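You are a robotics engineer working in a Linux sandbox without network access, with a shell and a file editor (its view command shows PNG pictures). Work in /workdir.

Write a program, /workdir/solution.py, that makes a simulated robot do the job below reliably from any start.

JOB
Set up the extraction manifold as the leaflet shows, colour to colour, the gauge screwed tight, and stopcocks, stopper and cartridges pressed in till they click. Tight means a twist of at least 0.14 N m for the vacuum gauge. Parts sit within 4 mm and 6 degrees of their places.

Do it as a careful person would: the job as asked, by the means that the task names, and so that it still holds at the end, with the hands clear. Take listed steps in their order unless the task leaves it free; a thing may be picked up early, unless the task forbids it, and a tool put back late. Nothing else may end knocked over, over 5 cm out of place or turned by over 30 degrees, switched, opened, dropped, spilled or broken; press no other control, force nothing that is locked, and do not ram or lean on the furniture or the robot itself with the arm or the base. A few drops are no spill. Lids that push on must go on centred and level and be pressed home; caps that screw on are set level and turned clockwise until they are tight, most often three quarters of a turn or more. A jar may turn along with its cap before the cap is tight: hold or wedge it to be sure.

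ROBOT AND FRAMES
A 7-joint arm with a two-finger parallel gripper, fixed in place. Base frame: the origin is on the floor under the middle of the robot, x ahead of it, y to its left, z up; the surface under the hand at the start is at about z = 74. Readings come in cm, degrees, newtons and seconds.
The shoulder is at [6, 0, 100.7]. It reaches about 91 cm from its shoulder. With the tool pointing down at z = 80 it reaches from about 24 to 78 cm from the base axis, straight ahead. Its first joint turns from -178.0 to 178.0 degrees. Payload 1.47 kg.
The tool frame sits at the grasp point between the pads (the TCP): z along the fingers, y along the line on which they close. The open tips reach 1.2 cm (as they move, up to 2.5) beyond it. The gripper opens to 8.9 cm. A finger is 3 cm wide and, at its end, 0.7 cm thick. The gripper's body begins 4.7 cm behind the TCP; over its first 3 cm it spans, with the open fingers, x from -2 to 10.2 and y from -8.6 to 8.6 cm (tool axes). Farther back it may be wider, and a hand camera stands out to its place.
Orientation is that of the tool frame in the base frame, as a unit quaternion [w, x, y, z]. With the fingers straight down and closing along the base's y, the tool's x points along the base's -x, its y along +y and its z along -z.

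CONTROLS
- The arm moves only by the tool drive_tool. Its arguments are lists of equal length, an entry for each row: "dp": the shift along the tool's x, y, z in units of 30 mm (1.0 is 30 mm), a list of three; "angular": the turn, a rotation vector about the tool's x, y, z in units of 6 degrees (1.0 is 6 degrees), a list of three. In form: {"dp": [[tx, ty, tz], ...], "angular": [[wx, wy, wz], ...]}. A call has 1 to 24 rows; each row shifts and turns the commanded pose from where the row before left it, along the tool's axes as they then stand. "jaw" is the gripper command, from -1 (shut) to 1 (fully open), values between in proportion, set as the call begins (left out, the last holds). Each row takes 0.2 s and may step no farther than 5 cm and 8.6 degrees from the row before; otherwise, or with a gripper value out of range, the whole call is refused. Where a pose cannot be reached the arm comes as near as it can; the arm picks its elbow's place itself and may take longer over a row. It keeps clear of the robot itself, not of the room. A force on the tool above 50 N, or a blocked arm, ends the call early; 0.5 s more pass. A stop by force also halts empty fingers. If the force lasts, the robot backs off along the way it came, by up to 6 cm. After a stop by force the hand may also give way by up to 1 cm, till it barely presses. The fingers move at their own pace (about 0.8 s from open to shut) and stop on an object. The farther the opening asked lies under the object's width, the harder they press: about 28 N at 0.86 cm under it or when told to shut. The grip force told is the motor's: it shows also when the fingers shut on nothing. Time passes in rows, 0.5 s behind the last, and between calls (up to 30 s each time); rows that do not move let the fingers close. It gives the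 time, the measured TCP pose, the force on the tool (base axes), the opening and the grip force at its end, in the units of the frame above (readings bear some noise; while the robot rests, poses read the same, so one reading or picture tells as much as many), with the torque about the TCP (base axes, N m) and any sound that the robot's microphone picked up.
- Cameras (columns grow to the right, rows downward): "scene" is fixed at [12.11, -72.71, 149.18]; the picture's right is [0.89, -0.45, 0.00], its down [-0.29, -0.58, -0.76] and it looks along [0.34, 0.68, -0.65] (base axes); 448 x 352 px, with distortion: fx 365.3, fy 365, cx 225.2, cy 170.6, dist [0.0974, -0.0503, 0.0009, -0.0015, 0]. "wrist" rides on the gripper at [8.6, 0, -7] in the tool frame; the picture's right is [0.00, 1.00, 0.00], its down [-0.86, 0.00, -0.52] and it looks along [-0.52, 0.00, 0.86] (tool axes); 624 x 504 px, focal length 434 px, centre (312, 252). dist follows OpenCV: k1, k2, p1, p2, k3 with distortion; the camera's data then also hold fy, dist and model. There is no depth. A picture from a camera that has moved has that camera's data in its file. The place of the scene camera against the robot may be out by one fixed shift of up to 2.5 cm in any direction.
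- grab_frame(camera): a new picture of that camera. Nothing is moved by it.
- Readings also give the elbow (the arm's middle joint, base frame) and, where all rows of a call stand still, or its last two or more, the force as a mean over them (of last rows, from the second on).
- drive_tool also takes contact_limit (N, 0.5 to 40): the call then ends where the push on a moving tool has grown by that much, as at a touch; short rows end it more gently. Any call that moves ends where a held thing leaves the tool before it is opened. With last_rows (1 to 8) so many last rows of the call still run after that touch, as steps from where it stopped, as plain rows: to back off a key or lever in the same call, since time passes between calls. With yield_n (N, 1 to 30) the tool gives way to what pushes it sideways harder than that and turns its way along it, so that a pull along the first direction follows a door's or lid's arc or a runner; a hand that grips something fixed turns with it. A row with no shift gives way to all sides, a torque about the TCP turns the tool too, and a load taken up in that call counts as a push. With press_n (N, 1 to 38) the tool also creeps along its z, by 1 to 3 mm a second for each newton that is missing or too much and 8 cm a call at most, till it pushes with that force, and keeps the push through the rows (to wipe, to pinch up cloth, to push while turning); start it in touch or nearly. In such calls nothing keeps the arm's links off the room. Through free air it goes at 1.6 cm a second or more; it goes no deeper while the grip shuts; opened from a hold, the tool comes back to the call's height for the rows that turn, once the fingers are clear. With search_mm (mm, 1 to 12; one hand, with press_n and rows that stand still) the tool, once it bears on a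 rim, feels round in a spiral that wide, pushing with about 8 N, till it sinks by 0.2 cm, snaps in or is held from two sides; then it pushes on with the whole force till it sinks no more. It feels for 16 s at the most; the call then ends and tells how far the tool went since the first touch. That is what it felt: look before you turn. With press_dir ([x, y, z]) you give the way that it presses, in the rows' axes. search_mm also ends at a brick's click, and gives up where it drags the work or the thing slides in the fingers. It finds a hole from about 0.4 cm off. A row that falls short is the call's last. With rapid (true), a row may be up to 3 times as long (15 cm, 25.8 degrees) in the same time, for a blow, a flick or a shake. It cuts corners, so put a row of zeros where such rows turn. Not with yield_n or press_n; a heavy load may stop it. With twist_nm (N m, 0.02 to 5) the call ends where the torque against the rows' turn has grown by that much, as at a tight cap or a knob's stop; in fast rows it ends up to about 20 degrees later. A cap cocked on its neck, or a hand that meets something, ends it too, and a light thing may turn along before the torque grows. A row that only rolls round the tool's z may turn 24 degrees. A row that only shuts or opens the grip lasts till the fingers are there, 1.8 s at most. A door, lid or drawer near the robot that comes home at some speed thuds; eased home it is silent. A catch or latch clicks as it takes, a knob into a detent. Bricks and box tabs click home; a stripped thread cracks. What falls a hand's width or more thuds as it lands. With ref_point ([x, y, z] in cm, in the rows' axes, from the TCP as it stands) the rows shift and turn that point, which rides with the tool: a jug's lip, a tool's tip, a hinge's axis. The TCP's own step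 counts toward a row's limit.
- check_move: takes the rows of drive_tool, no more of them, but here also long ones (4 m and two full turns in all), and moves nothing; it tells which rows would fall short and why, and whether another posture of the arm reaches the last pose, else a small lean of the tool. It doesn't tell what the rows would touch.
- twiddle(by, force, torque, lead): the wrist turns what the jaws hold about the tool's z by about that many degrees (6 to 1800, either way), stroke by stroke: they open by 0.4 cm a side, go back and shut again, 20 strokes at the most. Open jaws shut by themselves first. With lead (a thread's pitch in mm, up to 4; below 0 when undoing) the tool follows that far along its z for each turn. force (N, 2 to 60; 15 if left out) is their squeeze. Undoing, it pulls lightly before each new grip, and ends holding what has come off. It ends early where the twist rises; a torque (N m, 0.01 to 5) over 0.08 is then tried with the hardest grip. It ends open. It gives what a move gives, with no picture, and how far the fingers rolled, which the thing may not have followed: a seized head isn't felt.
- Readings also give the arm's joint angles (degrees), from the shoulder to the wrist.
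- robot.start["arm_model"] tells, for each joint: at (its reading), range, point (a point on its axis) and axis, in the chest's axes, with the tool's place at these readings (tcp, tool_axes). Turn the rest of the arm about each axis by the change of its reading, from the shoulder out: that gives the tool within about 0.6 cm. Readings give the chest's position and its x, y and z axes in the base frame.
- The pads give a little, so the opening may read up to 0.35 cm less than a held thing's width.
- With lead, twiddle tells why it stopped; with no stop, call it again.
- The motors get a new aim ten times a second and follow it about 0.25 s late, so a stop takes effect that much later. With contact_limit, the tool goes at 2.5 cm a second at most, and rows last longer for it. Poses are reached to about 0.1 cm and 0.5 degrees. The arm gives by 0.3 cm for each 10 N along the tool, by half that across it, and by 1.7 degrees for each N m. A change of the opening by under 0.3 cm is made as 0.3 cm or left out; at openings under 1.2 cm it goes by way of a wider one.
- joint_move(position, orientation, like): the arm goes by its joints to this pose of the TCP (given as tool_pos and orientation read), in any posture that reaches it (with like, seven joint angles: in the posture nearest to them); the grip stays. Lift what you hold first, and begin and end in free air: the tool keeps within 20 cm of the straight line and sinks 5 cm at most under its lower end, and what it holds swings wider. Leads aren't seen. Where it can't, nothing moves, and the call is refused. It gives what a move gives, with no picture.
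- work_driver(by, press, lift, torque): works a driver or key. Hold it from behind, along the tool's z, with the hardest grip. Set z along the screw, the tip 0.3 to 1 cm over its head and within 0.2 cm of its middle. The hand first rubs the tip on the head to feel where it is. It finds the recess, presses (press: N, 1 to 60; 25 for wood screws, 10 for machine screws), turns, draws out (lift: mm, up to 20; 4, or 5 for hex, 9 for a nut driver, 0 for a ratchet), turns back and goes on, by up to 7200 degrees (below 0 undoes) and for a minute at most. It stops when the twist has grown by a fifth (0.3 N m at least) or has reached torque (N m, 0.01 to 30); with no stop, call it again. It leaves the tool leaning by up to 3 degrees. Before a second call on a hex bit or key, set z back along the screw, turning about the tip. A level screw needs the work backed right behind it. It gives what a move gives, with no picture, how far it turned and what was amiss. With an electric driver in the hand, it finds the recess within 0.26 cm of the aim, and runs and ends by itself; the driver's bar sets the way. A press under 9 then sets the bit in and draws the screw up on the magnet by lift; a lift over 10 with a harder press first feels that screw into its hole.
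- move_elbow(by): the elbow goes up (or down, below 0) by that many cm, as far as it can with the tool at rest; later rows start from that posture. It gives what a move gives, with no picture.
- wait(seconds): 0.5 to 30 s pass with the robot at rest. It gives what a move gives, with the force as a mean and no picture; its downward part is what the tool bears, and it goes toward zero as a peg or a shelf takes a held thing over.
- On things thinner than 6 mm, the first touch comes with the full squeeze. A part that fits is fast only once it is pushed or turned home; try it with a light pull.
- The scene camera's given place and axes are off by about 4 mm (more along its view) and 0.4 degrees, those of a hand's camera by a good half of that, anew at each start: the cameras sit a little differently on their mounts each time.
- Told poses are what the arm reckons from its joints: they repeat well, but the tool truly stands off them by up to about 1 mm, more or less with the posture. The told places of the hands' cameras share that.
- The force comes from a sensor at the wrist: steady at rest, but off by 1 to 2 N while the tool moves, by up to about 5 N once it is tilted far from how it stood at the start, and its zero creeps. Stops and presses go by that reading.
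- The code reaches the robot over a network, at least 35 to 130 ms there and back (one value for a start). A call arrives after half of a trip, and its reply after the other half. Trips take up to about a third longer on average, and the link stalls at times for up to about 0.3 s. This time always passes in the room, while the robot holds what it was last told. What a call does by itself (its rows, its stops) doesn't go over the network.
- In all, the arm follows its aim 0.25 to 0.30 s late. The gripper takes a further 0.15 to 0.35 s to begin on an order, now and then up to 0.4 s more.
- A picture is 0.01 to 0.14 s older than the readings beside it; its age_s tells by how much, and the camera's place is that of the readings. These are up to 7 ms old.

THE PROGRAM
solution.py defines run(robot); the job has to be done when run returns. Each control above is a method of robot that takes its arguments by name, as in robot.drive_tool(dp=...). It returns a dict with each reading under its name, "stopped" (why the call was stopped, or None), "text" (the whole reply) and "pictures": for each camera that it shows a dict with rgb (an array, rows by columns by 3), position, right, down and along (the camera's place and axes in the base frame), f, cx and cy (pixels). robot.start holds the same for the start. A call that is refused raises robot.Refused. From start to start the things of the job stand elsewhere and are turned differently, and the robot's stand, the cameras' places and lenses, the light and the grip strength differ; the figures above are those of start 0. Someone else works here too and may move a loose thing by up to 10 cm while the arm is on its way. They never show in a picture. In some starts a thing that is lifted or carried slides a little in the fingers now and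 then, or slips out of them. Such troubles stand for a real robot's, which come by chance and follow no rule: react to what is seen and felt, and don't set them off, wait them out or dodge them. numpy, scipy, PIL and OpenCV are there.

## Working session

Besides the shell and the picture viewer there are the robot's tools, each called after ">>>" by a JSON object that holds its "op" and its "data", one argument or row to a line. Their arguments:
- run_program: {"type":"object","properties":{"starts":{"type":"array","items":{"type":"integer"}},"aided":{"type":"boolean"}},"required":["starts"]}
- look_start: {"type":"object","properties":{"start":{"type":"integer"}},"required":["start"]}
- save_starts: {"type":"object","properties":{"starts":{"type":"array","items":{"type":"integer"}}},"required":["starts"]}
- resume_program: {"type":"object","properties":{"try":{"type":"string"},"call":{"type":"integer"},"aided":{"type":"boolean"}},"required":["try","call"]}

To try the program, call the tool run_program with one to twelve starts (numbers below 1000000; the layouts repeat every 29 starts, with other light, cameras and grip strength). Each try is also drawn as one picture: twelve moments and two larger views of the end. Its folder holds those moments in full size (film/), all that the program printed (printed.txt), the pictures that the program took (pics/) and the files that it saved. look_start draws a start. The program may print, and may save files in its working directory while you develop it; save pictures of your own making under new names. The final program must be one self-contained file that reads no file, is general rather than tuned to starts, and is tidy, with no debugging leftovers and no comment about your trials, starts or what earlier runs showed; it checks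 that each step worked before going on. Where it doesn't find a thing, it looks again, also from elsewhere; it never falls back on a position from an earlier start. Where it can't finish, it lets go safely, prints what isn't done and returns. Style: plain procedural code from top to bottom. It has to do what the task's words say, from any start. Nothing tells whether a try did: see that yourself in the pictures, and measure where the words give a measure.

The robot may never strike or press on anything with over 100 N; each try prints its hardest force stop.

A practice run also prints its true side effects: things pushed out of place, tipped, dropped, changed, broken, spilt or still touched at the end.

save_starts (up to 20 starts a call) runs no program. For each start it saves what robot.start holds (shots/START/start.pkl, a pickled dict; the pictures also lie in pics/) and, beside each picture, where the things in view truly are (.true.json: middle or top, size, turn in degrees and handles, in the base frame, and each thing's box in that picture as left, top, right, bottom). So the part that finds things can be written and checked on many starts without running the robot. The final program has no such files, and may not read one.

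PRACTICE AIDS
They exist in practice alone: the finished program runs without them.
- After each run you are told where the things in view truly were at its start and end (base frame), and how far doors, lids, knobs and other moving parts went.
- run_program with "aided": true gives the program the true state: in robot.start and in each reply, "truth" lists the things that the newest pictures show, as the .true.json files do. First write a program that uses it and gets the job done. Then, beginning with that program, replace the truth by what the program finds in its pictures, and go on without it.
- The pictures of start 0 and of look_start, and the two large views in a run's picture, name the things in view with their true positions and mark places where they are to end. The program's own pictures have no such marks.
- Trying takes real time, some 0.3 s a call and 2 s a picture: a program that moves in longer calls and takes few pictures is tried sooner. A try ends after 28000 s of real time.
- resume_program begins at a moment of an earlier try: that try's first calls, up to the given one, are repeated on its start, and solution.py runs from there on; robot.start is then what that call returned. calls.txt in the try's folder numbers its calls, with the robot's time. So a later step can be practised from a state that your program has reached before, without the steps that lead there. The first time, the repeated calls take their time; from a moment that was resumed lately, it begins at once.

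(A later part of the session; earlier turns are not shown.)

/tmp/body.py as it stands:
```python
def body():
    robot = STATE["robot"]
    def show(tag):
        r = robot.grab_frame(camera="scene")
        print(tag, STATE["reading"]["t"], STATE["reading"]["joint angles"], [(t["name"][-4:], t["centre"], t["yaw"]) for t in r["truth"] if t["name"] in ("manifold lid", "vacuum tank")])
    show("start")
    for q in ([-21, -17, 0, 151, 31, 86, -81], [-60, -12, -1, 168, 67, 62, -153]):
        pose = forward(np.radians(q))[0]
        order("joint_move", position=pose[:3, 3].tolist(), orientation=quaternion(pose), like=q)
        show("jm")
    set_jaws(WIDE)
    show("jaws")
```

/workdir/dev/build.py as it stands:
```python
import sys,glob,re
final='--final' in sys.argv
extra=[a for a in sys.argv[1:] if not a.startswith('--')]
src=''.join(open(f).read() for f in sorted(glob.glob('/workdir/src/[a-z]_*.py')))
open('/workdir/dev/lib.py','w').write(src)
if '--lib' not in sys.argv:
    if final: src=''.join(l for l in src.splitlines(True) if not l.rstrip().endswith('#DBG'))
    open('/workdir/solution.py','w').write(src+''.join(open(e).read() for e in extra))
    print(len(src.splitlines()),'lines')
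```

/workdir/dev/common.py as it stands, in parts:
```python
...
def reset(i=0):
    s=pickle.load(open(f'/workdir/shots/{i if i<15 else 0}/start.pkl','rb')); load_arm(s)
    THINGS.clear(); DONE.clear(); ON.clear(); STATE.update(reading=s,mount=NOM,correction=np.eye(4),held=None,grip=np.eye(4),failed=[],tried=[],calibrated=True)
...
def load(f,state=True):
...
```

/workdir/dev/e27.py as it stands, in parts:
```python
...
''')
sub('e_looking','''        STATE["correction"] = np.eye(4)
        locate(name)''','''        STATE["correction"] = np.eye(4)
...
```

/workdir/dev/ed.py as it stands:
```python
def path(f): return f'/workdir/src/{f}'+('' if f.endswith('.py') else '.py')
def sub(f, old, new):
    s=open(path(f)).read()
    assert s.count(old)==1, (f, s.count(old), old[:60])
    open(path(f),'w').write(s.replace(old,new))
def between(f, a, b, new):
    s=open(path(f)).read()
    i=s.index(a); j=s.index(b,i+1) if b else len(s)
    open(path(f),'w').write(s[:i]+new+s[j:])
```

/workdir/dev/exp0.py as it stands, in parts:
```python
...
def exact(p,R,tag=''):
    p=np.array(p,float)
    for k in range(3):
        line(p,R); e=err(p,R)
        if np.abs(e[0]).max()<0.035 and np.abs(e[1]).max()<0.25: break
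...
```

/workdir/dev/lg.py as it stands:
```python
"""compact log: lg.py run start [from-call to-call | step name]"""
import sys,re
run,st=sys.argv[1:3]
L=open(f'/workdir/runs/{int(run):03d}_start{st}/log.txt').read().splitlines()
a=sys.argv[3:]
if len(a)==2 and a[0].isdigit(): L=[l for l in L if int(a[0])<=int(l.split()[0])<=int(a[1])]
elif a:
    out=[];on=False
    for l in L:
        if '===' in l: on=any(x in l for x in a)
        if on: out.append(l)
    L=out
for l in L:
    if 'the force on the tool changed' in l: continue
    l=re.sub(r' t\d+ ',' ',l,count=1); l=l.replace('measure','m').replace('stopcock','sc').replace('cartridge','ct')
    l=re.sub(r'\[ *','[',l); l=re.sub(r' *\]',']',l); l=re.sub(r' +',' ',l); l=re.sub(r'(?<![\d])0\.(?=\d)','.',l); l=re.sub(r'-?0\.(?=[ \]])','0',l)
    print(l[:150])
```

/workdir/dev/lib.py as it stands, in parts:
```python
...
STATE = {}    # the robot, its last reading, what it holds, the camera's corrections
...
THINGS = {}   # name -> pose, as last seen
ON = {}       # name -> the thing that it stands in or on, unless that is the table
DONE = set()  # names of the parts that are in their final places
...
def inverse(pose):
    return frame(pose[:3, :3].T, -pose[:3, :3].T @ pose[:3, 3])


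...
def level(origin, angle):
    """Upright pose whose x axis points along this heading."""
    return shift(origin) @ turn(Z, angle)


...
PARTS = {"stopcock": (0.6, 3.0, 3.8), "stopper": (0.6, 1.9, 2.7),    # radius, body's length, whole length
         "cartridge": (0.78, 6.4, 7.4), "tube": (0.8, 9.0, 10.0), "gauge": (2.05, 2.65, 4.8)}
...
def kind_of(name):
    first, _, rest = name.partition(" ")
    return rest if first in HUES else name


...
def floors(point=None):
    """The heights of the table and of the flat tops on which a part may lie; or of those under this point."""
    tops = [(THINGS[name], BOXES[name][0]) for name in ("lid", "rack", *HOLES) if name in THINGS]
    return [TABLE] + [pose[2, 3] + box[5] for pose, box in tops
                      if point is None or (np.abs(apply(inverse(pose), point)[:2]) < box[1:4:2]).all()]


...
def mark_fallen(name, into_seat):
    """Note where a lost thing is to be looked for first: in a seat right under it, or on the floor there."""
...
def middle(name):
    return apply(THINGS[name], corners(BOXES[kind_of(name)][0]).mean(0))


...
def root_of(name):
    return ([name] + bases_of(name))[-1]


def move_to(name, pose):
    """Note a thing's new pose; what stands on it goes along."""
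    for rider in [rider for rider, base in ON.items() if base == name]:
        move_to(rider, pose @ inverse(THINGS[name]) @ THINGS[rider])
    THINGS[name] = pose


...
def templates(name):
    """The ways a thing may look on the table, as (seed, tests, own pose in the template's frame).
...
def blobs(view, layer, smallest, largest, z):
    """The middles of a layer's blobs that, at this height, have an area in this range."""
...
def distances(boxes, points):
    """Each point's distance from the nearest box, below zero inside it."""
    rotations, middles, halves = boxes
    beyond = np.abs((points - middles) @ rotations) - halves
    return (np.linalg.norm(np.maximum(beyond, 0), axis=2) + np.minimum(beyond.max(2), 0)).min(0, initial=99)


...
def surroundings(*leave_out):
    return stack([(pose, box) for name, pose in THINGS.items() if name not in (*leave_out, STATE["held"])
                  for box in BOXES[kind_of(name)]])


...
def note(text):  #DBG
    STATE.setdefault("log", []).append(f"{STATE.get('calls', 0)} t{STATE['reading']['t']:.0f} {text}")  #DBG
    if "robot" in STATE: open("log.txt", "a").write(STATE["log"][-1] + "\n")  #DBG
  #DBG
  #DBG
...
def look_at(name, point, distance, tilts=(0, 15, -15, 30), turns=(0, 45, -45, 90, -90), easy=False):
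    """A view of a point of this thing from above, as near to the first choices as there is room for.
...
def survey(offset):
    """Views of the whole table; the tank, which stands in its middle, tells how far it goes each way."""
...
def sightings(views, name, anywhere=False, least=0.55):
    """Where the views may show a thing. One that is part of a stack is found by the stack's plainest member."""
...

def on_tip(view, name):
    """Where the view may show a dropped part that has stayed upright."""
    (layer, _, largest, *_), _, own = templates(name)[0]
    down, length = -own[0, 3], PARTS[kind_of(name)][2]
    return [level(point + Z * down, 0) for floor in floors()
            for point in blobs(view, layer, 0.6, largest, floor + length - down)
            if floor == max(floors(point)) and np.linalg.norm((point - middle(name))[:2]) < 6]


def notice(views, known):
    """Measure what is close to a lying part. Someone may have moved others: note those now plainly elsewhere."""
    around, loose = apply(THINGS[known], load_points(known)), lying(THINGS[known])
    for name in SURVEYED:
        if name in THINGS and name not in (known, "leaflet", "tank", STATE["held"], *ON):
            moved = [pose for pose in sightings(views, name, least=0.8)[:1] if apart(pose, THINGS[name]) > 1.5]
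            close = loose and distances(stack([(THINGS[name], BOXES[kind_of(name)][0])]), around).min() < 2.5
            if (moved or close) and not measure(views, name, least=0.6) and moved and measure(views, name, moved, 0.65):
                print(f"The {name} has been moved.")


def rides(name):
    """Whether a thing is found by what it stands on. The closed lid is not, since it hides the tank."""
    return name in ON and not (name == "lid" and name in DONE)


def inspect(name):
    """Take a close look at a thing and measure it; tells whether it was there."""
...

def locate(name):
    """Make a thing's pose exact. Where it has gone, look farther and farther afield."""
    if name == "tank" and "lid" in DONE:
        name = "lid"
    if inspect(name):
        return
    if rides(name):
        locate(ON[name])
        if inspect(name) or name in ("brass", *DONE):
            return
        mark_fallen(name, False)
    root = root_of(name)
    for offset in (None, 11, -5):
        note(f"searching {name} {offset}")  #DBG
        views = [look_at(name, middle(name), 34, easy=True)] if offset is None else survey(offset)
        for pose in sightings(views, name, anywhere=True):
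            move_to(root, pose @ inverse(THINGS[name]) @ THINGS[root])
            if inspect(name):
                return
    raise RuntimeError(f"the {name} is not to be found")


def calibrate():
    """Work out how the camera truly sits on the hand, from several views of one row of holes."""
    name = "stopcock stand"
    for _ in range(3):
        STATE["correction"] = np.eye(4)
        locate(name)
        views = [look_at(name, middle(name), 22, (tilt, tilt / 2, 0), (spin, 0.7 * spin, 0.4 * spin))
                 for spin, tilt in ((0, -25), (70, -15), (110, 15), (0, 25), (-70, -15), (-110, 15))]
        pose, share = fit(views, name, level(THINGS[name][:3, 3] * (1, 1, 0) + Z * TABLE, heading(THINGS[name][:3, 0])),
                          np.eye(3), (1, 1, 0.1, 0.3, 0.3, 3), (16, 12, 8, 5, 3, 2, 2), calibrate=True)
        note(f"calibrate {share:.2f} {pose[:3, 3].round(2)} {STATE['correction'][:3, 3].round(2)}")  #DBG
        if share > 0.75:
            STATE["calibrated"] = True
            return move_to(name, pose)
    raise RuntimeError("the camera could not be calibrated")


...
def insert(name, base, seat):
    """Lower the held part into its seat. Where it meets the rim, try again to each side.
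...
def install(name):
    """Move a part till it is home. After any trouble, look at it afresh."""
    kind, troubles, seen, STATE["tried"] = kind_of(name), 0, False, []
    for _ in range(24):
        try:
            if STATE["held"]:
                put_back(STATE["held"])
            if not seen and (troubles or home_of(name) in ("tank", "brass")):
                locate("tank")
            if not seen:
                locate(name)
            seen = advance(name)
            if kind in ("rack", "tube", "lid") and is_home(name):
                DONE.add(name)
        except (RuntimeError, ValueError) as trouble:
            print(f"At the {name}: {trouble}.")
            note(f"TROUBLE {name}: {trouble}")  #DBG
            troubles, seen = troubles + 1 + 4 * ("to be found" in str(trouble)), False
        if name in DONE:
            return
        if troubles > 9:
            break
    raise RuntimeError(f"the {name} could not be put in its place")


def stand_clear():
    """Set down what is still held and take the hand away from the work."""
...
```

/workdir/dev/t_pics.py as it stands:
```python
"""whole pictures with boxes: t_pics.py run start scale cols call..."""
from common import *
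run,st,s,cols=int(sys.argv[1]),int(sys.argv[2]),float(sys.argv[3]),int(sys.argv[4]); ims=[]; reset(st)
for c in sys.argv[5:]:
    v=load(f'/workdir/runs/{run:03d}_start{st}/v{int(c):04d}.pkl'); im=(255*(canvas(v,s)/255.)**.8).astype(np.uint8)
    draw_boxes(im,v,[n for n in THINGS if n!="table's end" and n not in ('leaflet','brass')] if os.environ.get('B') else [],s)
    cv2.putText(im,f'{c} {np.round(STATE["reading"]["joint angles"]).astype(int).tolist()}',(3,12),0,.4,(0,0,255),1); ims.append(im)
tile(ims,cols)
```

```bash
cd /workdir/dev; python lg.py 028 126 "stopper" | grep -v deviates | cut -c1-170 | head -75
```

```text
385 === stopper
391 m stopper .81 d[.13 -.14 -.01] r[-1.1 0 1.5] at [63.07 -29.35 74.59]
391 m stopper .27 d[-.51 .06 0] r[-.3 0 -2.2] at [56.4 -36.96 74.6]
391 m stopper .87 d[-.02 -.02 -.01] r[6.7 0 -12.8] at [63.06 -29.36 74.59]
391 m ct stand .93 d[.21 .27 .06] r[0 .2 .3] at [57.61 -23.4 74.06]
391 plan stopper -> None cost 15.3 ease 1 berth .15 hold 1.6 w1.2 pitch 0 head 0 seat [65.5 27.2 74.6] -67
396 m stopper .71 d[0 .08 -.01] r[-.6 0 -.6] at [63.09 -29.29 74.59]
401 gap 1.24 for 1.2
406 joint_move: the held thing left the tool; the commanded pose is now the heard thud F[.0, -.3, .2] at [66.22, 25.28, 98.11]
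406 TROUBLE stopper: the stopper slipped out of the fingers
407 joint_move: the held thing left the tool; the commanded pose is now the heard None F[.0, -.5, .3] at [66.23, 25.27, 98.13]
407 TROUBLE stopper: the arm was stopped on its way
412 m lid 1.00 d[.01 -.08 .01] r[0 0 0] at [52.11 12.47 83.97]
416 m stopper .04 d[-.15 .24 0] r[.6 .1 -14.5] at [65.55 27.42 74.6]
416 m stopper .04 d[-.15 .24 0] r[.6 .1 -14.5] at [65.55 27.42 74.6]
416 searching stopper None
422 m stopper .13 d[-.45 .03 0] r[0 0 2.] at [52.04 8.84 88.57]
422 m stopper .11 d[.57 -.16 0] r[0 0 .6] at [52.83 10.66 88.57]
422 m stopper .26 d[-.29 .19 0] r[.3 0 -.6] at [51.96 20.33 88.57]
422 m stopper .13 d[.16 -.19 0] r[0 0 0] at [52.37 20.82 90.67]
422 m stopper .24 d[.23 .24 0] r[0 0 0] at [52.45 18.53 90.67]
422 m green ct .01 d[.09 .75 0] r[-.9 -.1 -16.6] at [65.24 11.39 75.05]
422 m green ct .97 d[.07 -.34 .01] r[6.7 0 3.2] at [67.92 7.37 75.06]
425 m stopper .22 d[.47 .24 0] r[-.5 0 2.1] at [53.29 21.78 88.57]
425 m stopper .16 d[.38 .13 0] r[0 0 -.1] at [52.57 21.09 90.67]
425 m stopper .42 d[.55 .16 0] r[0 0 0] at [52.73 18.41 90.67]
425 m stopper .29 d[.29 .27 0] r[0 0 0] at [52.42 15.78 90.67]
425 plan stopper -> lid cost 3.2 ease 1 berth .15 hold 2.0 w1.2 pitch 0 head 15 seat [8.5 0 6.9] 75
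429 m stopper .38 d[.39 .18 0] r[0 0 0] at [53.12 18.58 90.67]
433 m stopper .19 d[-.27 .14 0] r[0 0 0] at [52.45 18.55 90.67]
433 m stopper .26 d[.22 -.41 0] r[0 0 0] at [52.45 20.32 90.67]
433 m stopper .22 d[.29 .22 0] r[0 0 -8.1] at [52.51 18.25 90.67]
433 m stopper .39 d[.6 .07 0] r[0 0 0] at [52.76 15.32 90.67]
434 TROUBLE stopper: the stopper was not where it had been
438 m lid .99 d[-.01 0 -.02] r[0 0 0] at [52.1 12.47 83.98]
441 m stopper .30 d[-.59 .26 0] r[0 0 0] at [52.17 15.59 90.68]
441 m stopper .24 d[.29 -.29 0] r[0 0 0] at [52.54 20.17 90.68]
441 m stopper .46 d[.22 .45 0] r[0 0 0] at [52.45 18.2 90.68]
441 m stopper .13 d[.43 .22 0] r[0 0 0] at [52.61 15.19 90.68]
441 m stopper .21 d[-.06 .52 0] r[0 0 0] at [51.89 13.88 90.68]
441 m stopper .29 d[.16 .03 0] r[0 0 0] at [52.34 10.57 90.68]
441 plan stopper -> lid cost 3.2 ease 1 berth .15 hold 1.9 w1.2 pitch 0 head 15 seat [8.5 0 6.9] 75
445 m stopper .24 d[.25 .17 0] r[0 0 0] at [52.7 18.37 90.68]
449 m stopper .49 d[0 .27 0] r[0 0 -30.4] at [52.45 18.47 90.68]
450 TROUBLE stopper: the stopper was not where it had been
454 m lid .98 d[-.01 0 -.02] r[0 0 0] at [52.09 12.46 83.98]
457 m stopper .50 d[-.19 .12 0] r[0 0 -9.7] at [52.26 18.58 90.68]
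457 plan stopper -> lid cost 3.2 ease 1 berth .15 hold 1.9 w1.2 pitch 0 head 60 seat [8.5 0 6.9] 30
461 m stopper .28 d[.31 .09 -.01] r[0 0 0] at [52.57 18.67 90.67]
465 m stopper .18 d[-.43 -.04 0] r[0 0 0] at [51.83 18.54 90.68]
465 m stopper .40 d[.57 -.21 0] r[0 0 0] at [52.73 20.54 90.68]
465 m stopper .19 d[.36 .42 0] r[0 0 -5.3] at [52.52 18.47 90.68]
465 m stopper .48 d[.57 .18 0] r[0 0 0] at [52.67 15.44 90.68]
465 m stopper .23 d[-.16 .13 0] r[0 0 0] at [51.82 13.68 90.68]
466 TROUBLE stopper: the stopper was not where it had been
470 m lid 1.00 d[.01 .02 -.02] r[0 0 0] at [52.11 12.48 83.98]
473 m stopper .29 d[-.39 .13 0] r[0 0 0] at [52.28 15.57 90.68]
473 m stopper .45 d[.58 -.04 0] r[0 0 0] at [52.84 20.42 90.68]
473 m stopper .40 d[.55 -.19 0] r[0 0 0] at [52.8 17.57 90.68]
473 m stopper .29 d[.05 -.39 0] r[0 0 0] at [52.24 14.58 90.68]
473 m stopper .28 d[-.18 .53 0] r[0 0 0] at [51.74 13.87 90.68]
473 m stopper .32 d[.03 .17 0] r[0 0 0] at [52.22 10.69 90.68]
473 plan stopper -> lid cost 3.2 ease 1 berth .15 hold 1.9 w1.2 pitch 0 head 30 seat [8.5 0 6.9] 60
477 m stopper .23 d[.17 .32 0] r[0 0 0] at [53. 20.74 90.68]
481 m stopper .07 d[.13 -.11 0] r[0 0 0] at [52.97 20.31 90.68]
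481 m stopper .13 d[-.07 -.24 0] r[0 0 0] at [52.14 20.67 90.68]
481 m stopper .40 d[.56 .07 0] r[0 0 0] at [52.78 18.26 90.68]
481 m stopper .47 d[.59 .01 0] r[0 0 0] at [52.75 15.42 90.68]
482 TROUBLE stopper: the stopper was not where it had been
486 m lid 1.00 d[0 -.01 -.01] r[0 0 0] at [52.11 12.47 83.99]
489 m stopper .20 d[-.28 .09 0] r[0 0 7.4] at [52.48 15.52 90.69]
489 m stopper .49 d[.58 -.02 0] r[0 0 0] at [52.82 20.45 90.69]
489 m stopper .40 d[.55 -.24 0] r[0 0 0] at [52.78 17.51 90.69]
489 m stopper .32 d[.26 -.34 0] r[0 0 0] at [52.44 14.64 90.69]
489 m stopper .21 d[-.04 .53 0] r[0 0 0] at [51.82 13.88 90.69]
```

```bash
cd /workdir/dev; python lg.py 028 127 "gauge" "rack" | grep -v deviates | cut -c1-170 | head -70
```

```text
61 === gauge
65 m tank .90 d[-.1 .07 -.07] r[.1 .1 -.7] at [35.09 45.65 73.93]
65 m tank .90 d[.2 -.03 -.07] r[.1 .1 -.5] at [35.09 45.65 73.93]
69 m gauge .86 d[.04 .02 .02] r[0 0 -1.4] at [78.88 16.76 78.82]
69 m gauge .13 d[-.24 -.34 0] r[0 0 0] at [78.52 16.31 85.53]
69 m gauge .13 d[-.23 -.33 0] r[0 0 0] at [78.52 16.31 85.53]
69 m gauge .36 d[.17 -.01 -.01] r[0 0 1.5] at [78.8 16.74 79.59]
69 m gauge .32 d[.11 .05 -.01] r[0 0 0] at [78.8 16.74 79.59]
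69 m gauge .32 d[.12 .06 -.01] r[0 0 0] at [78.8 16.74 79.59]
69 m gauge .86 d[-.15 0 .02] r[0 0 0] at [78.88 16.76 78.82]
69 plan gauge -> gauge stand cost 9.2 ease 1 berth .15 hold 5.1 w4.1 pitch -20 head -150 seat [0 0 5.6] -150
73 m gauge .77 d[.03 .07 -.11] r[0 0 0] at [78.91 16.83 78.69]
78 gap 4.16 for 4.1
88 m gauge .52 d[.07 0 .11] r[.1 -.1 0] at [46.56 11.18 82.3]
88 m gauge stand 1.00 d[-.29 -.31 .03] r[0 0 0] at [46.36 10.93 74.03]
93 hop (0, 0) h-.12 off [.03 .07]
97 m gauge .57 d[.17 .13 -.07] r[0 -.1 0] at [46.53 11.06 79.56]
97 seated gauge [-.13 -.17 -.07] [0 .1 0]
97 plan gauge -> brass cost .8 ease 1 berth .15 hold .2 w4.1 pitch 0 head -150 seat [17.2 0 11.6] 165
101 m gauge .57 d[.04 .03 -.06] r[0 -.1 0] at [46.56 11.09 79.57]
106 gap 4.21 for 4.1
111 m brass .73 d[0 .05 0] r[0 0 -.2] at [35.09 45.7 73.93]
116 m gauge .57 d[.04 -.03 -.01] r[-.2 .2 -.1] at [47.21 33.54 88.07]
116 m brass .66 d[.04 .03 .01] r[-.1 0 -.2] at [35.13 45.73 73.94]
120 hop (0, 0) h.43 off [.03 .02]
121 press 7 F[-2.0, -.4, 6.6] at [47.13 33.38 85.97]
122 twiddle 990.0 None
123 twiddle: the twist at the wrist rose to the torque asked for heard None F[-.2, -.1, .1] at [47.12, 33.32, 86.27]
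123 twiddle 1073.0 the twist at the wrist rose to the torque asked for
126 m gauge .85 d[-.12 -.03 .03] r[0 .1 0] at [47.04 33.39 85.57]
126 seated gauge [.03 .12 0] [.1 -.2 0]
126 === rack
130 m tank .92 d[-.06 .06 -.04] r[0 -.1 -.3] at [35.09 45.58 73.96]
130 m tank .93 d[0 -.07 -.05] r[0 -.1 -.3] at [35.09 45.58 73.95]
133 m rack 1.00 d[.03 .03 -.05] r[0 0 -.4] at [19.76 39.47 73.95]
133 m rack 1.00 d[0 -.12 -.05] r[0 0 -.3] at [19.76 39.47 73.95]
133 plan rack -> tank cost 1.2 ease 1 berth .15 hold 1.0 w1.2 pitch 0 head 90 seat [0 0 .8] 0
138 m rack .03 d[-.18 .07 0] r[0 0 .1] at [19.58 39.54 74.]
143 m rack .04 d[-.22 .04 0] r[0 0 .4] at [19.54 39.51 74.]
143 searching rack None
149 m rack 1.00 d[.06 .01 -.05] r[0 0 -.7] at [11.24 42.66 73.95]
149 m rack 1.00 d[-.03 .02 -.05] r[0 0 -.5] at [11.24 42.66 73.95]
150 TROUBLE rack: the rack was not where it had been
154 m tank .91 d[-.12 -.02 -.02] r[0 0 .1] at [35.05 45.57 73.98]
154 m tank .91 d[-.04 -.01 -.02] r[0 0 .1] at [35.05 45.57 73.98]
157 m rack 1.00 d[.07 .02 -.06] r[0 0 -.5] at [11.24 42.65 73.94]
157 m rack 1.00 d[0 -.01 -.06] r[0 0 0] at [11.24 42.65 73.94]
157 plan rack -> tank cost 1.3 ease 1 berth .15 hold 1.1 w1.2 pitch 0 head 90 seat [0 0 .8] 0
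162 m rack 1.00 d[-.01 -.01 -.07] r[-.1 0 0] at [11.23 42.64 73.93]
165 gap 1.2 for 1.2
171 m gauge .86 d[.22 .02 .03] r[0 0 0] at [47.16 33.31 85.63]
175 m rack 1.00 d[-.04 -.02 .02] r[0 -.3 .2] at [34.91 45.69 88.27]
181 hop (0, 0) h-.02 off [.06 .02]
185 m rack 1.00 d[.07 .06 -.05] r[-.1 0 .1] at [35.12 45.64 74.73]
185 seated rack [0 .09 -.05] [-.1 0 .1]
```

```bash
cd /workdir/dev; grep -E "measure (lid|tank) |===|TROUBLE|heard [a-z]|stopped in row" ../runs/028_start127/log.txt | grep -v "by as much" | awk '/measure/{k=$(NF-2)" "$(NF-1); split($0,a,"at "); print $1,$4,$5,a[2]; next}{print}' | sed 's/  */ /g' | awk 'NR>18' | cut -c1-110 | awk '{x=$0} /===/||/TROUBLE/{print;next} {n=split($0,a," "); v=a[n-2]+0; w=a[n-1]+0; if((v-pv)^2+(w-pw)^2>0.1||$0~/heard/) print; pv=v;pw=w}' | grep -v snap | head -60
```

```text
395 lid 0.98 [22.65 81.67 73.98]
419 lid 0.76 [35.02 45.58 88.25]
426 lid 1.00 [35.07 45.68 84. ]
426 t756 === stopper
469 lid 0.54 [35.1 45.64 83.97]
474 lid 0.54 [35.12 45.64 84. ]
485 t865 === red stopcock
550 lid 0.87 [35.06 45.59 84.05]
565 t1018 === yellow stopcock
631 lid 0.88 [35.07 45.52 84.03]
646 t1147 === green stopcock
726 lid 0.95 [35.03 45.45 84.03]
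741 t1315 === blue stopcock
811 lid 0.99 [35.05 45.44 84.05]
828 t1460 === purple stopcock
898 lid 0.94 [35.06 45.45 84.03]
914 t1603 === red cartridge
963 lid 1.00 [34.96 45.43 84.01]
975 t1731 === yellow cartridge
998 lid 0.98 [35.03 45.41 84.01]
1016 t1814 === green cartridge
1059 lid 0.74 [35.04 45.42 84. ]
1075 t1927 === blue cartridge
1122 lid 0.16 [33.38 43.28 84. ]
1125 lid 0.50 [37. 40.66 84.03]
1125 lid 0.11 [35.17 45.38 84. ]
1132 lid 0.84 [37.06 40.64 84.04]
1144 t2071 === purple cartridge
1166 lid 0.88 [36.98 40.72 84. ]
1172 lid 0.89 [37.03 40.66 84.07]
```

```bash
cd /workdir/dev; python t_pics.py 028 126 0.8 2 416 422 425 441 2>&1 | tail -3; sed -n 402,412p ../runs/028_start126/calls.txt
```

```text
402 726.4 s drive_tool
403 729.1 s drive_tool
404 730.7 s joint_move
405 733.1 s joint_move
406 735.3 s joint_move
407 736.0 s joint_move
408 738.5 s joint_move
409 740.2 s joint_move
410 742.0 s drive_tool
411 743.1 s wait
412 743.2 s grab_frame
```

View /workdir/v/a.png

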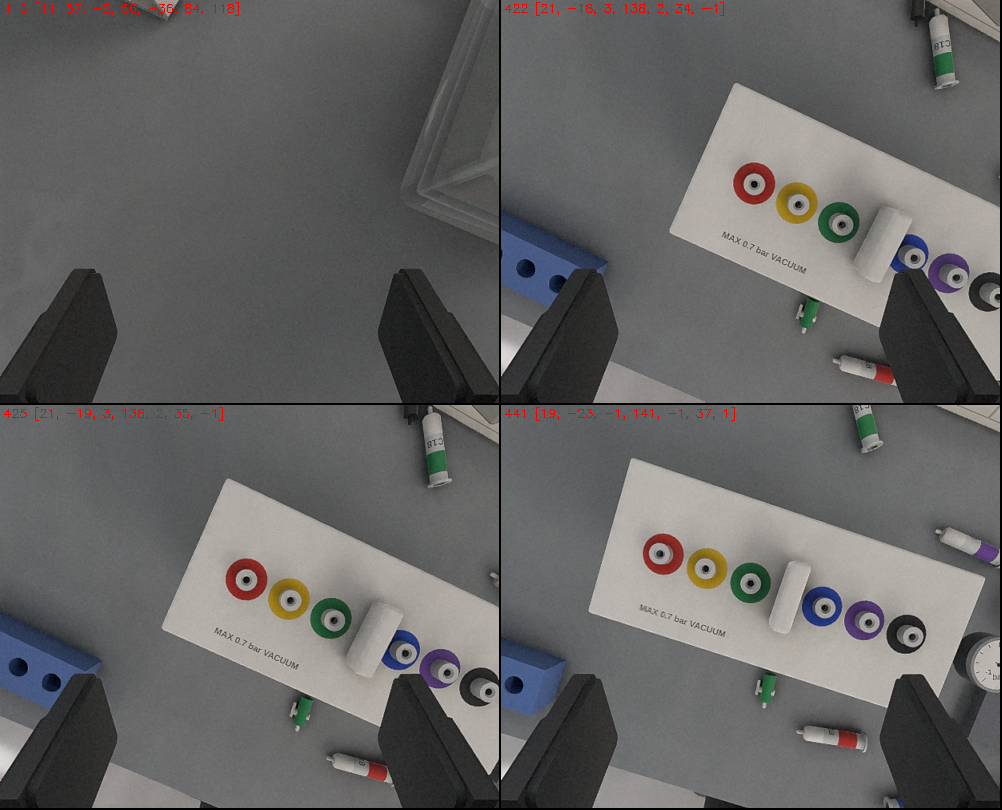

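```bash
cd /workdir; cat dev/resume.py; python dev/lg.py 028 127 1095 1135 2>/dev/null | head -5; cd dev; python lg.py 028 127 1095 1135 | grep -v deviates | cut -c1-150; sed -n 1114,1122p ../runs/028_start127/calls.txt
```

```text
"""resume.py run start call body.py : builds solution.py = src + state of that moment + body (defines body())"""
import sys,pickle,base64,subprocess,glob,os
run,st,call,body=sys.argv[1:5]
f=[g for g in sorted(glob.glob(f'/workdir/runs/{int(run):03d}_start{st}/v*.pkl')) if int(g[-8:-4])<=int(call)][-1]
d=pickle.load(open(f,'rb'))
sys.path.insert(0,'/workdir/dev')
from common import *
reset(int(st))
def plain(x):
    if isinstance(x,np.ndarray): return ('arr',x.tolist())
    if isinstance(x,dict): return {k:plain(v) for k,v in x.items()}
    if isinstance(x,list): return [plain(v) for v in x]
    if isinstance(x,np.generic): return x.item()
    return x
blob=repr(plain(dict(things=d['things'],on=d['on'],done=list(d['done']),state=d['state'],arm=dict(ARM))))
open('/tmp/tail.py','w').write(f'''
def unplain(x):
    if isinstance(x,tuple) and x and x[0]=='arr': return np.array(x[1])
    if isinstance(x,dict): return {{k:unplain(v) for k,v in x.items()}}
    if isinstance(x,list): return [unplain(v) for v in x]
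    return x
def run(robot):
    d=unplain({blob})
    THINGS.update(d['things']); ON.update(d['on']); DONE.update(d['done']); STATE.update(d['state']); ARM.update(d['arm'])
    STATE.update(robot=robot,reading=robot.start)
    order("wait",seconds=0.5)
    body()
'''+open(body).read())
subprocess.run([sys.executable,'/workdir/dev/build.py','/tmp/tail.py'])
print(f)
1095 deviates [45. -5. 9. 139. 27. 52. 64.] [54. -4. 0 139. 26. 52. 64.]
1096 deviates [45. -2. 9. 140 28. 48. 62.] [54. -2. 0 140 27. 48. 63.]
1102 m blue ct .96 d[.08 -.15 0] r[1.7 0 .5] at [20.72 36.52 75.05]
1102 plan blue ct -> blue sc cost 2.3 ease 1 berth .15 hold 1.7 w1.6 pitch 60 head 0 seat [0 0 6.6] -135
1109 m blue ct .96 d[.02 -.02 .02] r[-.4 0 -.1] at [20.72 36.5 75.07]
1102 m blue ct .96 d[.08 -.15 0] r[1.7 0 .5] at [20.72 36.52 75.05]
1102 plan blue ct -> blue sc cost 2.3 ease 1 berth .15 hold 1.7 w1.6 pitch 60 head 0 seat [0 0 6.6] -135
1109 m blue ct .96 d[.02 -.02 .02] r[-.4 0 -.1] at [20.72 36.5 75.07]
1111 touch -.06
1115 gap 1.48 for 1.56
1122 m lid .16 d[-1.66 -2.14 0] r[0 0 10.4] at [33.38 43.28 84.]
1125 m lid .50 d[1.21 1.13 .03] r[0 0 -5.7] at [37. 40.66 84.03]
1125 m lid .11 d[.13 -.04 0] r[0 0 -1.8] at [35.17 45.38 84.]
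1132 m blue ct .80 d[-.04 -.02 .03] r[.1 .4 0] at [38.58 38.68 100.89]
1132 m lid .84 d[.06 -.02 .04] r[-.2 -.1 .1] at [37.06 40.64 84.04]
1132 m blue sc .68 d[.05 .05 -.02] r[-.1 0 -.4] at [38.59 38.72 92.02]
1134 hop (0, 0) h.67 off [.03 .03]
1135 press 7 F[-.4, -.8, 7.4] at [38.72 38.81 99.18]
1114 2008.9 s drive_tool
1115 2010.3 s drive_tool
1116 2011.4 s drive_tool
1117 2013.3 s drive_tool
1118 2015.0 s joint_move
1119 2017.4 s joint_move
1120 2019.3 s joint_move
1121 2020.4 s wait
1122 2020.5 s grab_frame
```

```bash
cd /workdir; python - <<'EOF'
import sys; sys.path.insert(0,'dev')
from ed import *
between('e_looking','def on_tip(view, name):','def notice(','''def on_tip(view, name):
    """Where the view may show a dropped part that has stayed upright, in a free place near where it fell."""
    (layer, _, largest, *_), _, own = templates(name)[0]
    down, length, boxes = -own[0, 3], PARTS[kind_of(name)][2], surroundings(name)
    return [level(point + Z * down, 0) for floor in floors()
            for point in blobs(view, layer, 0.6, largest, floor + length - down)
            if floor == max(floors(point)) and np.linalg.norm((point - middle(name))[:2]) < 6
            and distances(boxes, np.array([[*point[:2], floor + 1]]))[0] > 0.8]


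''')
between('e_looking','def locate(name):','def calibrate','''def search(name, views):
    """Take a close look at each place where the views may show a thing; tells whether it was in one of them."""
    root = root_of(name)
    last = THINGS[root]
    for pose in sightings(views, name, anywhere=True):
        move_to(root, pose @ inverse(THINGS[name]) @ THINGS[root])
        if inspect(name):
            return True
    move_to(root, last)
    return False


def locate(name):
    """Make a thing's pose exact. Where it has gone, look farther and farther afield."""
    if name == "tank" and "lid" in DONE:
        name = "lid"
    if inspect(name):
        return
    if rides(name):
        locate(ON[name])
        if inspect(name) or name in ("brass", *DONE):
            return
        mark_fallen(name, False)
    note(f"searching {name}")  #DBG
    if not (search(name, [look_at(name, middle(name), 34, easy=True)])
            or search(name, survey(11)) or search(name, survey(-5))):
        raise RuntimeError(f"the {name} is not to be found")


''')
sub('h_steps','''            if not seen:
                locate(name)
''','''            if not seen and troubles in (4, 7) and name not in ON:    # something else may have been taken for it
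                seen = search(name, survey(0))
            if not seen:
                locate(name)
''')
EOF
cd dev; cat > t_x.py <<'EOF'
from common import *
for st,run,cs,n in ((126,'028',(422,425,441),'stopper'),(19,'026',(927,),'blue stopcock')):
  reset(st)
  for c in cs:
    v=load(f'/workdir/runs/{run}_start{st}/v{c:04d}.pkl'); STATE['log']=[]; STATE['calibrated']=True
    print(c,[x[:3,3].round(2) for x in on_tip(v,n)], [x[:3,3].round(2) for x in sightings([v],n,True)])
EOF
python t_x.py
```

```text
422 [] [array([73.05,  8.33, 74.6 ]), array([38.87,  1.89, 74.6 ]), array([52.27,  9.23, 88.57]), array([53.23, 11.1 , 88.57]), array([35.78, 36.01, 78.52]), array([35.15, 38.01, 78.52])]
425 [] [array([38.67,  1.23, 74.6 ]), array([36.36, 36.47, 78.52]), array([34.42, 37.29, 78.52])]
441 [] [array([39.27, -1.  , 74.6 ]), array([26.5, 10. , 74.6]), array([34.72, 33.29, 78.52]), array([36.75, 33.79, 78.52])]
927 [array([ 44.13, -40.43,  79.33])] [array([ 43.44, -40.96,  76.13]), array([ 45.92, -39.27,  76.13])]
```

```bash
cd /workdir/dev; cat > /tmp/b.py <<'EOF'
def body():
    try: install("stopper")
    except RuntimeError as e: print(e)
    stand_clear()
EOF
python resume.py 028 126 412 /tmp/b.py
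```

```text
1993 lines
/workdir/runs/028_start126/v0412.pkl
```

>>> {"op": "resume_program", "data": {
  "try": "028_start126",
  "call": 412
}}

```text
start 126: the program ran to its end; ended at 936 s after 136 calls; force stops 0; side effects: none; picture: runs/029_start126/film.png
truly, at the start (base frame, cm): collection rack middle [49.4, 45.8, 79.6], turned -78.0 degrees; manifold lid middle [65.8, 48.8, 77.3], turned 75.0 degrees; red collection tube middle [35.2, 37.0, 79.5], turned -92.0 degrees; yellow collection tube middle [35.6, 47.2, 79.5], turned -92.0 degrees; green collection tube middle [35.1, 33.6, 79.5], turned -92.0 degrees; blue collection tube middle [35.5, 43.8, 79.5], turned -92.0 degrees; purple collection tube middle [35.3, 40.4, 79.5], turned -92.0 degrees; red stopcock middle [40.6, -37.8, 74.7], turned -27.0 degrees; red extraction cartridge middle [38.5, 1.2, 74.9], turned 100.0 degrees; yellow stopcock middle [40.5, -8.6, 74.5], turned 117.0 degrees; yellow extraction cartridge middle [58.0, -39.1, 74.9], turned -46.0 degrees; green stopcock middle [41.1, 9.5, 74.5], turned 98.0 degrees; green extraction cartridge middle [68.5, 13.9, 74.9], turned 57.0 degrees; blue stopcock middle [48.8, -41.2, 74.5], turned -27.0 degrees; blue extraction cartridge middle [34.0, -11.0, 74.9], turned -70.0 degrees; purple stopcock middle [51.6, -13.4, 74.5], turned -98.0 degrees
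truly, at the end (base frame, cm): collection rack middle [52.2, 12.6, 80.4], turned -90.0 degrees; manifold lid middle [52.0, 12.4, 87.3], turned -90.0 degrees; red stopcock middle [40.6, -37.8, 74.7], turned -27.0 degrees; red extraction cartridge middle [38.5, 1.2, 74.9], turned 100.0 degrees; yellow stopcock middle [40.5, -8.6, 74.5], turned 117.0 degrees; green stopcock middle [41.1, 9.5, 74.5], turned 98.0 degrees; green extraction cartridge middle [68.5, 13.9, 74.9], turned 57.0 degrees; blue extraction cartridge middle [34.0, -11.0, 74.9], turned -70.0 degrees; purple stopcock middle [51.6, -13.4, 74.5], turned -98.0 degrees; purple extraction cartridge middle [62.3, -5.4, 74.9], turned 85.0 degrees; blanking stopper middle [51.9, 3.9, 89.6], turned -135.0 degrees; vacuum gauge middle [52.0, -4.7, 83.3], turned -69.0 degrees; vacuum tank middle [52.0, 9.2, 80.4], turned -90.0 degrees; collection tube stand middle [35.3, 40.4, 76.0], turned -92.0 degrees; leaflet middle [83.5, -3.0, 87.3], turned -93.0 degrees
At the stopper: the stopper slipped out of the fingers.
The stopper has been moved.
```

```bash
cd /workdir/runs; for r in 01[5-9] 02[0-8]; do for d in ${r}_start*; do [ -f $d/printed.txt ] && cat $d/printed.txt; done; done 2>/dev/null | grep -E "^At the|has been moved|^Stopped|While" | sed -E 's/(red|yellow|green|blue|purple) //g' | cut -c1-110 | sort | uniq -c | sort -rn | head -50; ls -d 01[5-9]_* 02[0-8]_* | wc -l
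```

```text
     23 At the stopcock: the stopcock slipped out of the fingers.
     17 At the stopper: there is no way to take the stopper.
     16 At the tube: there is no place from which to see the tube.
     14 At the tube: the tube is not to be found.
     12 At the tube: the fingers did not get a true hold on the tube.
     12 At the stopper: the stopper was not where it had been.
     12 At the cartridge: there is no clear way for the arm.
     11 At the stopcock: the stopcock has turned in the fingers.
     11 At the cartridge: the cartridge would not go into the stopcock.
      9 At the stopcock: the stopcock was not where it had been.
      8 At the stopcock: there is no room for the hand.
      8 At the cartridge: there is no place from which to see the cartridge.
      8 At the cartridge: the cartridge slipped out of the fingers.
      7 At the stopcock: the stopcock is not to be found.
      7 At the cartridge: the fingers met something beside the cartridge.
      6 The cartridge has been moved.
      6 Stopped: the tube could not be put in its place.
      6 At the stopcock: the fingers did not get a true hold on the stopcock.
      5 Stopped: the stopcock could not be put in its place.
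      5 Stopped: the cartridge could not be put in its place.
      5 At the stopcock: the handle of the stopcock is not on the side where it was seen.
      4 The stopcock has been moved.
      4 Stopped: the stopper could not be put in its place.
      4 At the stopcock: there is no clear way for the arm.
      4 At the cartridge: the hand met something on its way in.
      3 Stopped: not found: cartridge.
      3 At the tube: the tube was not where it had been.
      3 At the stopper: the stopper slipped out of the fingers.
      3 At the rack: the rack was not where it had been.
      3 At the lid: the tank was not where it had been.
      3 At the gauge: the gauge was not where it had been.
      2 While standing clear: there is no clear way for the arm.
      2 The stopcock stand has been moved.
      2 At the stopper: the fingers did not get a true hold on the stopper.
      2 At the rack: the rack slipped out of the fingers.
      2 At the lid: the lid slipped out of the fingers.
      2 At the cartridge: there is no room for the hand.
      2 At the cartridge: the cartridge was not where it had been.
      1 While standing clear: there is no room for the hand.
      1 The cartridge stand has been moved.
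      1 Stopped: there is no place from which to see the stopcock stand.
      1 At the tube: there is no room for the hand.
      1 At the stopper: the stopper is not to be found.
      1 At the stopper: the arm was stopped on its way.
      1 At the stopcock: the stopcock would not go into the stopcock stand.
      1 At the stopcock: the lid is not to be found.
      1 At the rack: the rack would not go into the tank.
      1 At the lid: the lid would not go into the tank.
      1 At the lid: the lid was not where it had been.
      1 At the lid: the fingers did not get a true hold on the lid.
73
```

```bash
cd /workdir/runs; grep -H -B3 "slipped out" 02[3-9]*/log.txt | grep -E "left the tool|slipped" | sed 's/; the commanded.*heard/ heard/; s/\/log.txt//' | cut -c1-170 | grep -v TROUBLE; grep -H "slipped" 02[3-9]*/log.txt | sed 's/\/log.txt//' | cut -c1-60
```

```text
024_start11-1033 t1921 drive_tool: stopped in row 1: the held thing left the tool; the commande heard None F[0.0, -0.3, 0.0] at [15.25, 41.11, 79.42]
024_start30-397 t737 drive_tool: stopped in row 3: the held thing left the tool; the commande heard None F[-0.1, 0.5, -0.2] at [55.81, 32.66, 85.8]
024_start30-606 t1111 joint_move: the held thing left the tool heard None F[-0.3, 1.0, 0.3] at [38.17, -15.74, 84.08]
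024_start31-967 t1672 joint_move: the held thing left the tool heard None F[-7.2, 5.6, -0.5] at [34.2, 28.94, 84.06]
024_start35-454 t799 joint_move: the held thing left the tool heard thud F[0.8, 0.7, 0.9] at [82.85, 29.3, 92.83]
024_start38-771 t1363 drive_tool: stopped in row 5: the held thing left the tool; the commande heard None F[-0.3, -0.6, 0.7] at [52.03, 4.9, 94.75]
024_start38-849 t1489 drive_tool: stopped in row 21: the held thing left the tool; the command heard thud F[-0.7, -0.4, 0.4] at [43.84, -35.18, 85.99]
025_start16-830 t1486 drive_tool: stopped in row 4: the held thing left the tool; the commande heard thud F[-0.6, 0.7, 1.6] at [65.39, 0.2, 87.61]
025_start16-1206 t2190 joint_move: the held thing left the tool heard None F[-0.5, 0.7, 1.6] at [50.77, -34.1, 80.05]
026_start19-918 t1639 drive_tool: stopped in row 3: the held thing left the tool; the commande heard None F[-0.2, -0.2, -0.1] at [44.77, -41.23, 83.14]
027_start19-1037 t1808 joint_move: the held thing left the tool heard thud F[0.1, 0.0, -0.4] at [65.93, -7.06, 98.09]
027_start19-1126 t1976 joint_move: the held thing left the tool heard None F[2.7, 0.2, 0.4] at [35.69, -39.25, 82.52]
027_start23-763 t1378 joint_move: the held thing left the tool heard None F[1.1, -0.5, -0.2] at [28.02, -1.2, 80.96]
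027_start23-873 t1565 joint_move: the held thing left the tool heard thud F[0.7, -0.2, 0.5] at [60.08, 6.97, 87.03]
027_start24-1035 t1791 drive_tool: stopped in row 4: the held thing left the tool; the commande heard None F[-0.2, -0.7, -0.3] at [65.97, 1.9, 79.13]
028_start118-445 t740 drive_tool: stopped in row 2: the held thing left the tool; the commande heard None F[1.3, -0.7, -0.9] at [22.24, 37.97, 78.74]
028_start123-770 t1324 joint_move: the held thing left the tool heard thud F[0.6, 1.0, 0.7] at [49.04, -11.38, 102.07]
028_start125-855 t1534 joint_move: the held thing left the tool heard thud F[0.9, -0.3, -0.4] at [41.37, -16.74, 87.17]
028_start125-983 t1762 drive_tool: stopped in row 1: the held thing left the tool; the commande heard None F[0.2, 0.3, -0.9] at [65.94, -4.55, 86.34]
028_start126-406 t735 joint_move: the held thing left the tool heard thud F[0.0, -0.3, 0.2] at [66.22, 25.28, 98.11]
029_start126-499 t863 drive_tool: stopped in row 4: the held thing left the tool; the commande heard None F[-0.7, 0.2, -0.5] at [52.35, 39.49, 82.57]
024_start11:1033 t1921 TROUBLE red cartridge: the red cartri
024_start30:397 t737 TROUBLE lid: the lid slipped out of the
024_start30:606 t1111 TROUBLE yellow stopcock: the yellow st
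024_start31:967 t1672 TROUBLE yellow cartridge: the yellow c
024_start35:454 t799 TROUBLE red stopcock: the red stopcock 
024_start38:771 t1363 TROUBLE blue stopcock: the blue stopco
024_start38:849 t1489 TROUBLE purple stopcock: the purple st
025_start16:830 t1486 TROUBLE purple stopcock: the purple st
025_start16:1206 t2190 TROUBLE purple cartridge: the purple 
026_start19:918 t1639 TROUBLE blue stopcock: the blue stopco
027_start19:1037 t1808 TROUBLE red cartridge: the red cartri
027_start19:1126 t1976 TROUBLE yellow cartridge: the yellow 
027_start23:763 t1378 TROUBLE blue stopcock: the blue stopco
027_start23:873 t1565 TROUBLE purple stopcock: the purple st
027_start24:1035 t1791 TROUBLE yellow cartridge: the yellow 
028_start118:445 t740 TROUBLE red stopcock: the red stopcock
028_start123:770 t1324 TROUBLE blue stopcock: the blue stopc
028_start125:855 t1534 TROUBLE red cartridge: the red cartri
028_start125:983 t1762 TROUBLE green cartridge: the green ca
028_start126:406 t735 TROUBLE stopper: the stopper slipped o
029_start126:499 t863 TROUBLE stopper: the stopper slipped o
```

```bash
cd /workdir; ls; wc -l src/*; cat dev/build.py; diff -r src_027 src
```

```text
dev
pics
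runs
shots
solution.py
src
src_024
src_027
start0
v
   178 src/a_base.py
   318 src/b_things.py
   479 src/c_vision.py
   201 src/d_motion.py
   265 src/e_looking.py
   175 src/f_planning.py
   299 src/g_handling.py
    78 src/h_steps.py
  1993 total
import sys,glob,re
final='--final' in sys.argv
extra=[a for a in sys.argv[1:] if not a.startswith('--')]
src=''.join(open(f).read() for f in sorted(glob.glob('/workdir/src/[a-z]_*.py')))
open('/workdir/dev/lib.py','w').write(src)
if '--lib' not in sys.argv:
    if final: src=''.join(l for l in src.splitlines(True) if not l.rstrip().endswith('#DBG'))
    open('/workdir/solution.py','w').write(src+''.join(open(e).read() for e in extra))
    print(len(src.splitlines()),'lines')
diff -r src_027/e_looking.py src/e_looking.py
99c99
<     """Where the view may show a dropped part that has stayed upright."""
---
>     """Where the view may show a dropped part that has stayed upright, in a free place near where it fell."""
101c101
<     down, length = -own[0, 3], PARTS[kind_of(name)][2]
---
>     down, length, boxes = -own[0, 3], PARTS[kind_of(name)][2], surroundings(name)
104c104,105
<             if floor == max(floors(point)) and np.linalg.norm((point - middle(name))[:2]) < 6]
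---
>             if floor == max(floors(point)) and np.linalg.norm((point - middle(name))[:2]) < 6
>             and distances(boxes, np.array([[*point[:2], floor + 1]]))[0] > 0.8]
140a142,153
> def search(name, views):
>     """Take a close look at each place where the views may show a thing; tells whether it was in one of them."""
>     root = root_of(name)
>     last = THINGS[root]
>     for pose in sightings(views, name, anywhere=True):
>         move_to(root, pose @ inverse(THINGS[name]) @ THINGS[root])
>         if inspect(name):
>             return True
>     move_to(root, last)
>     return False
> 
> 
152,160c165,168
<     root = root_of(name)
<     for offset in (None, 11, -5):
<         note(f"searching {name} {offset}")  #DBG
<         views = [look_at(name, middle(name), 34, easy=True)] if offset is None else survey(offset)
<         for pose in sightings(views, name, anywhere=True):
<             move_to(root, pose @ inverse(THINGS[name]) @ THINGS[root])
<             if inspect(name):
<                 return
<     raise RuntimeError(f"the {name} is not to be found")
---
>     note(f"searching {name}")  #DBG
>     if not (search(name, [look_at(name, middle(name), 34, easy=True)])
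>             or search(name, survey(11)) or search(name, survey(-5))):
>         raise RuntimeError(f"the {name} is not to be found")
diff -r src_027/h_steps.py src/h_steps.py
33a34,35
>             if not seen and troubles in (4, 7) and name not in ON:    # something else may have been taken for it
>                 seen = search(name, survey(0))
```

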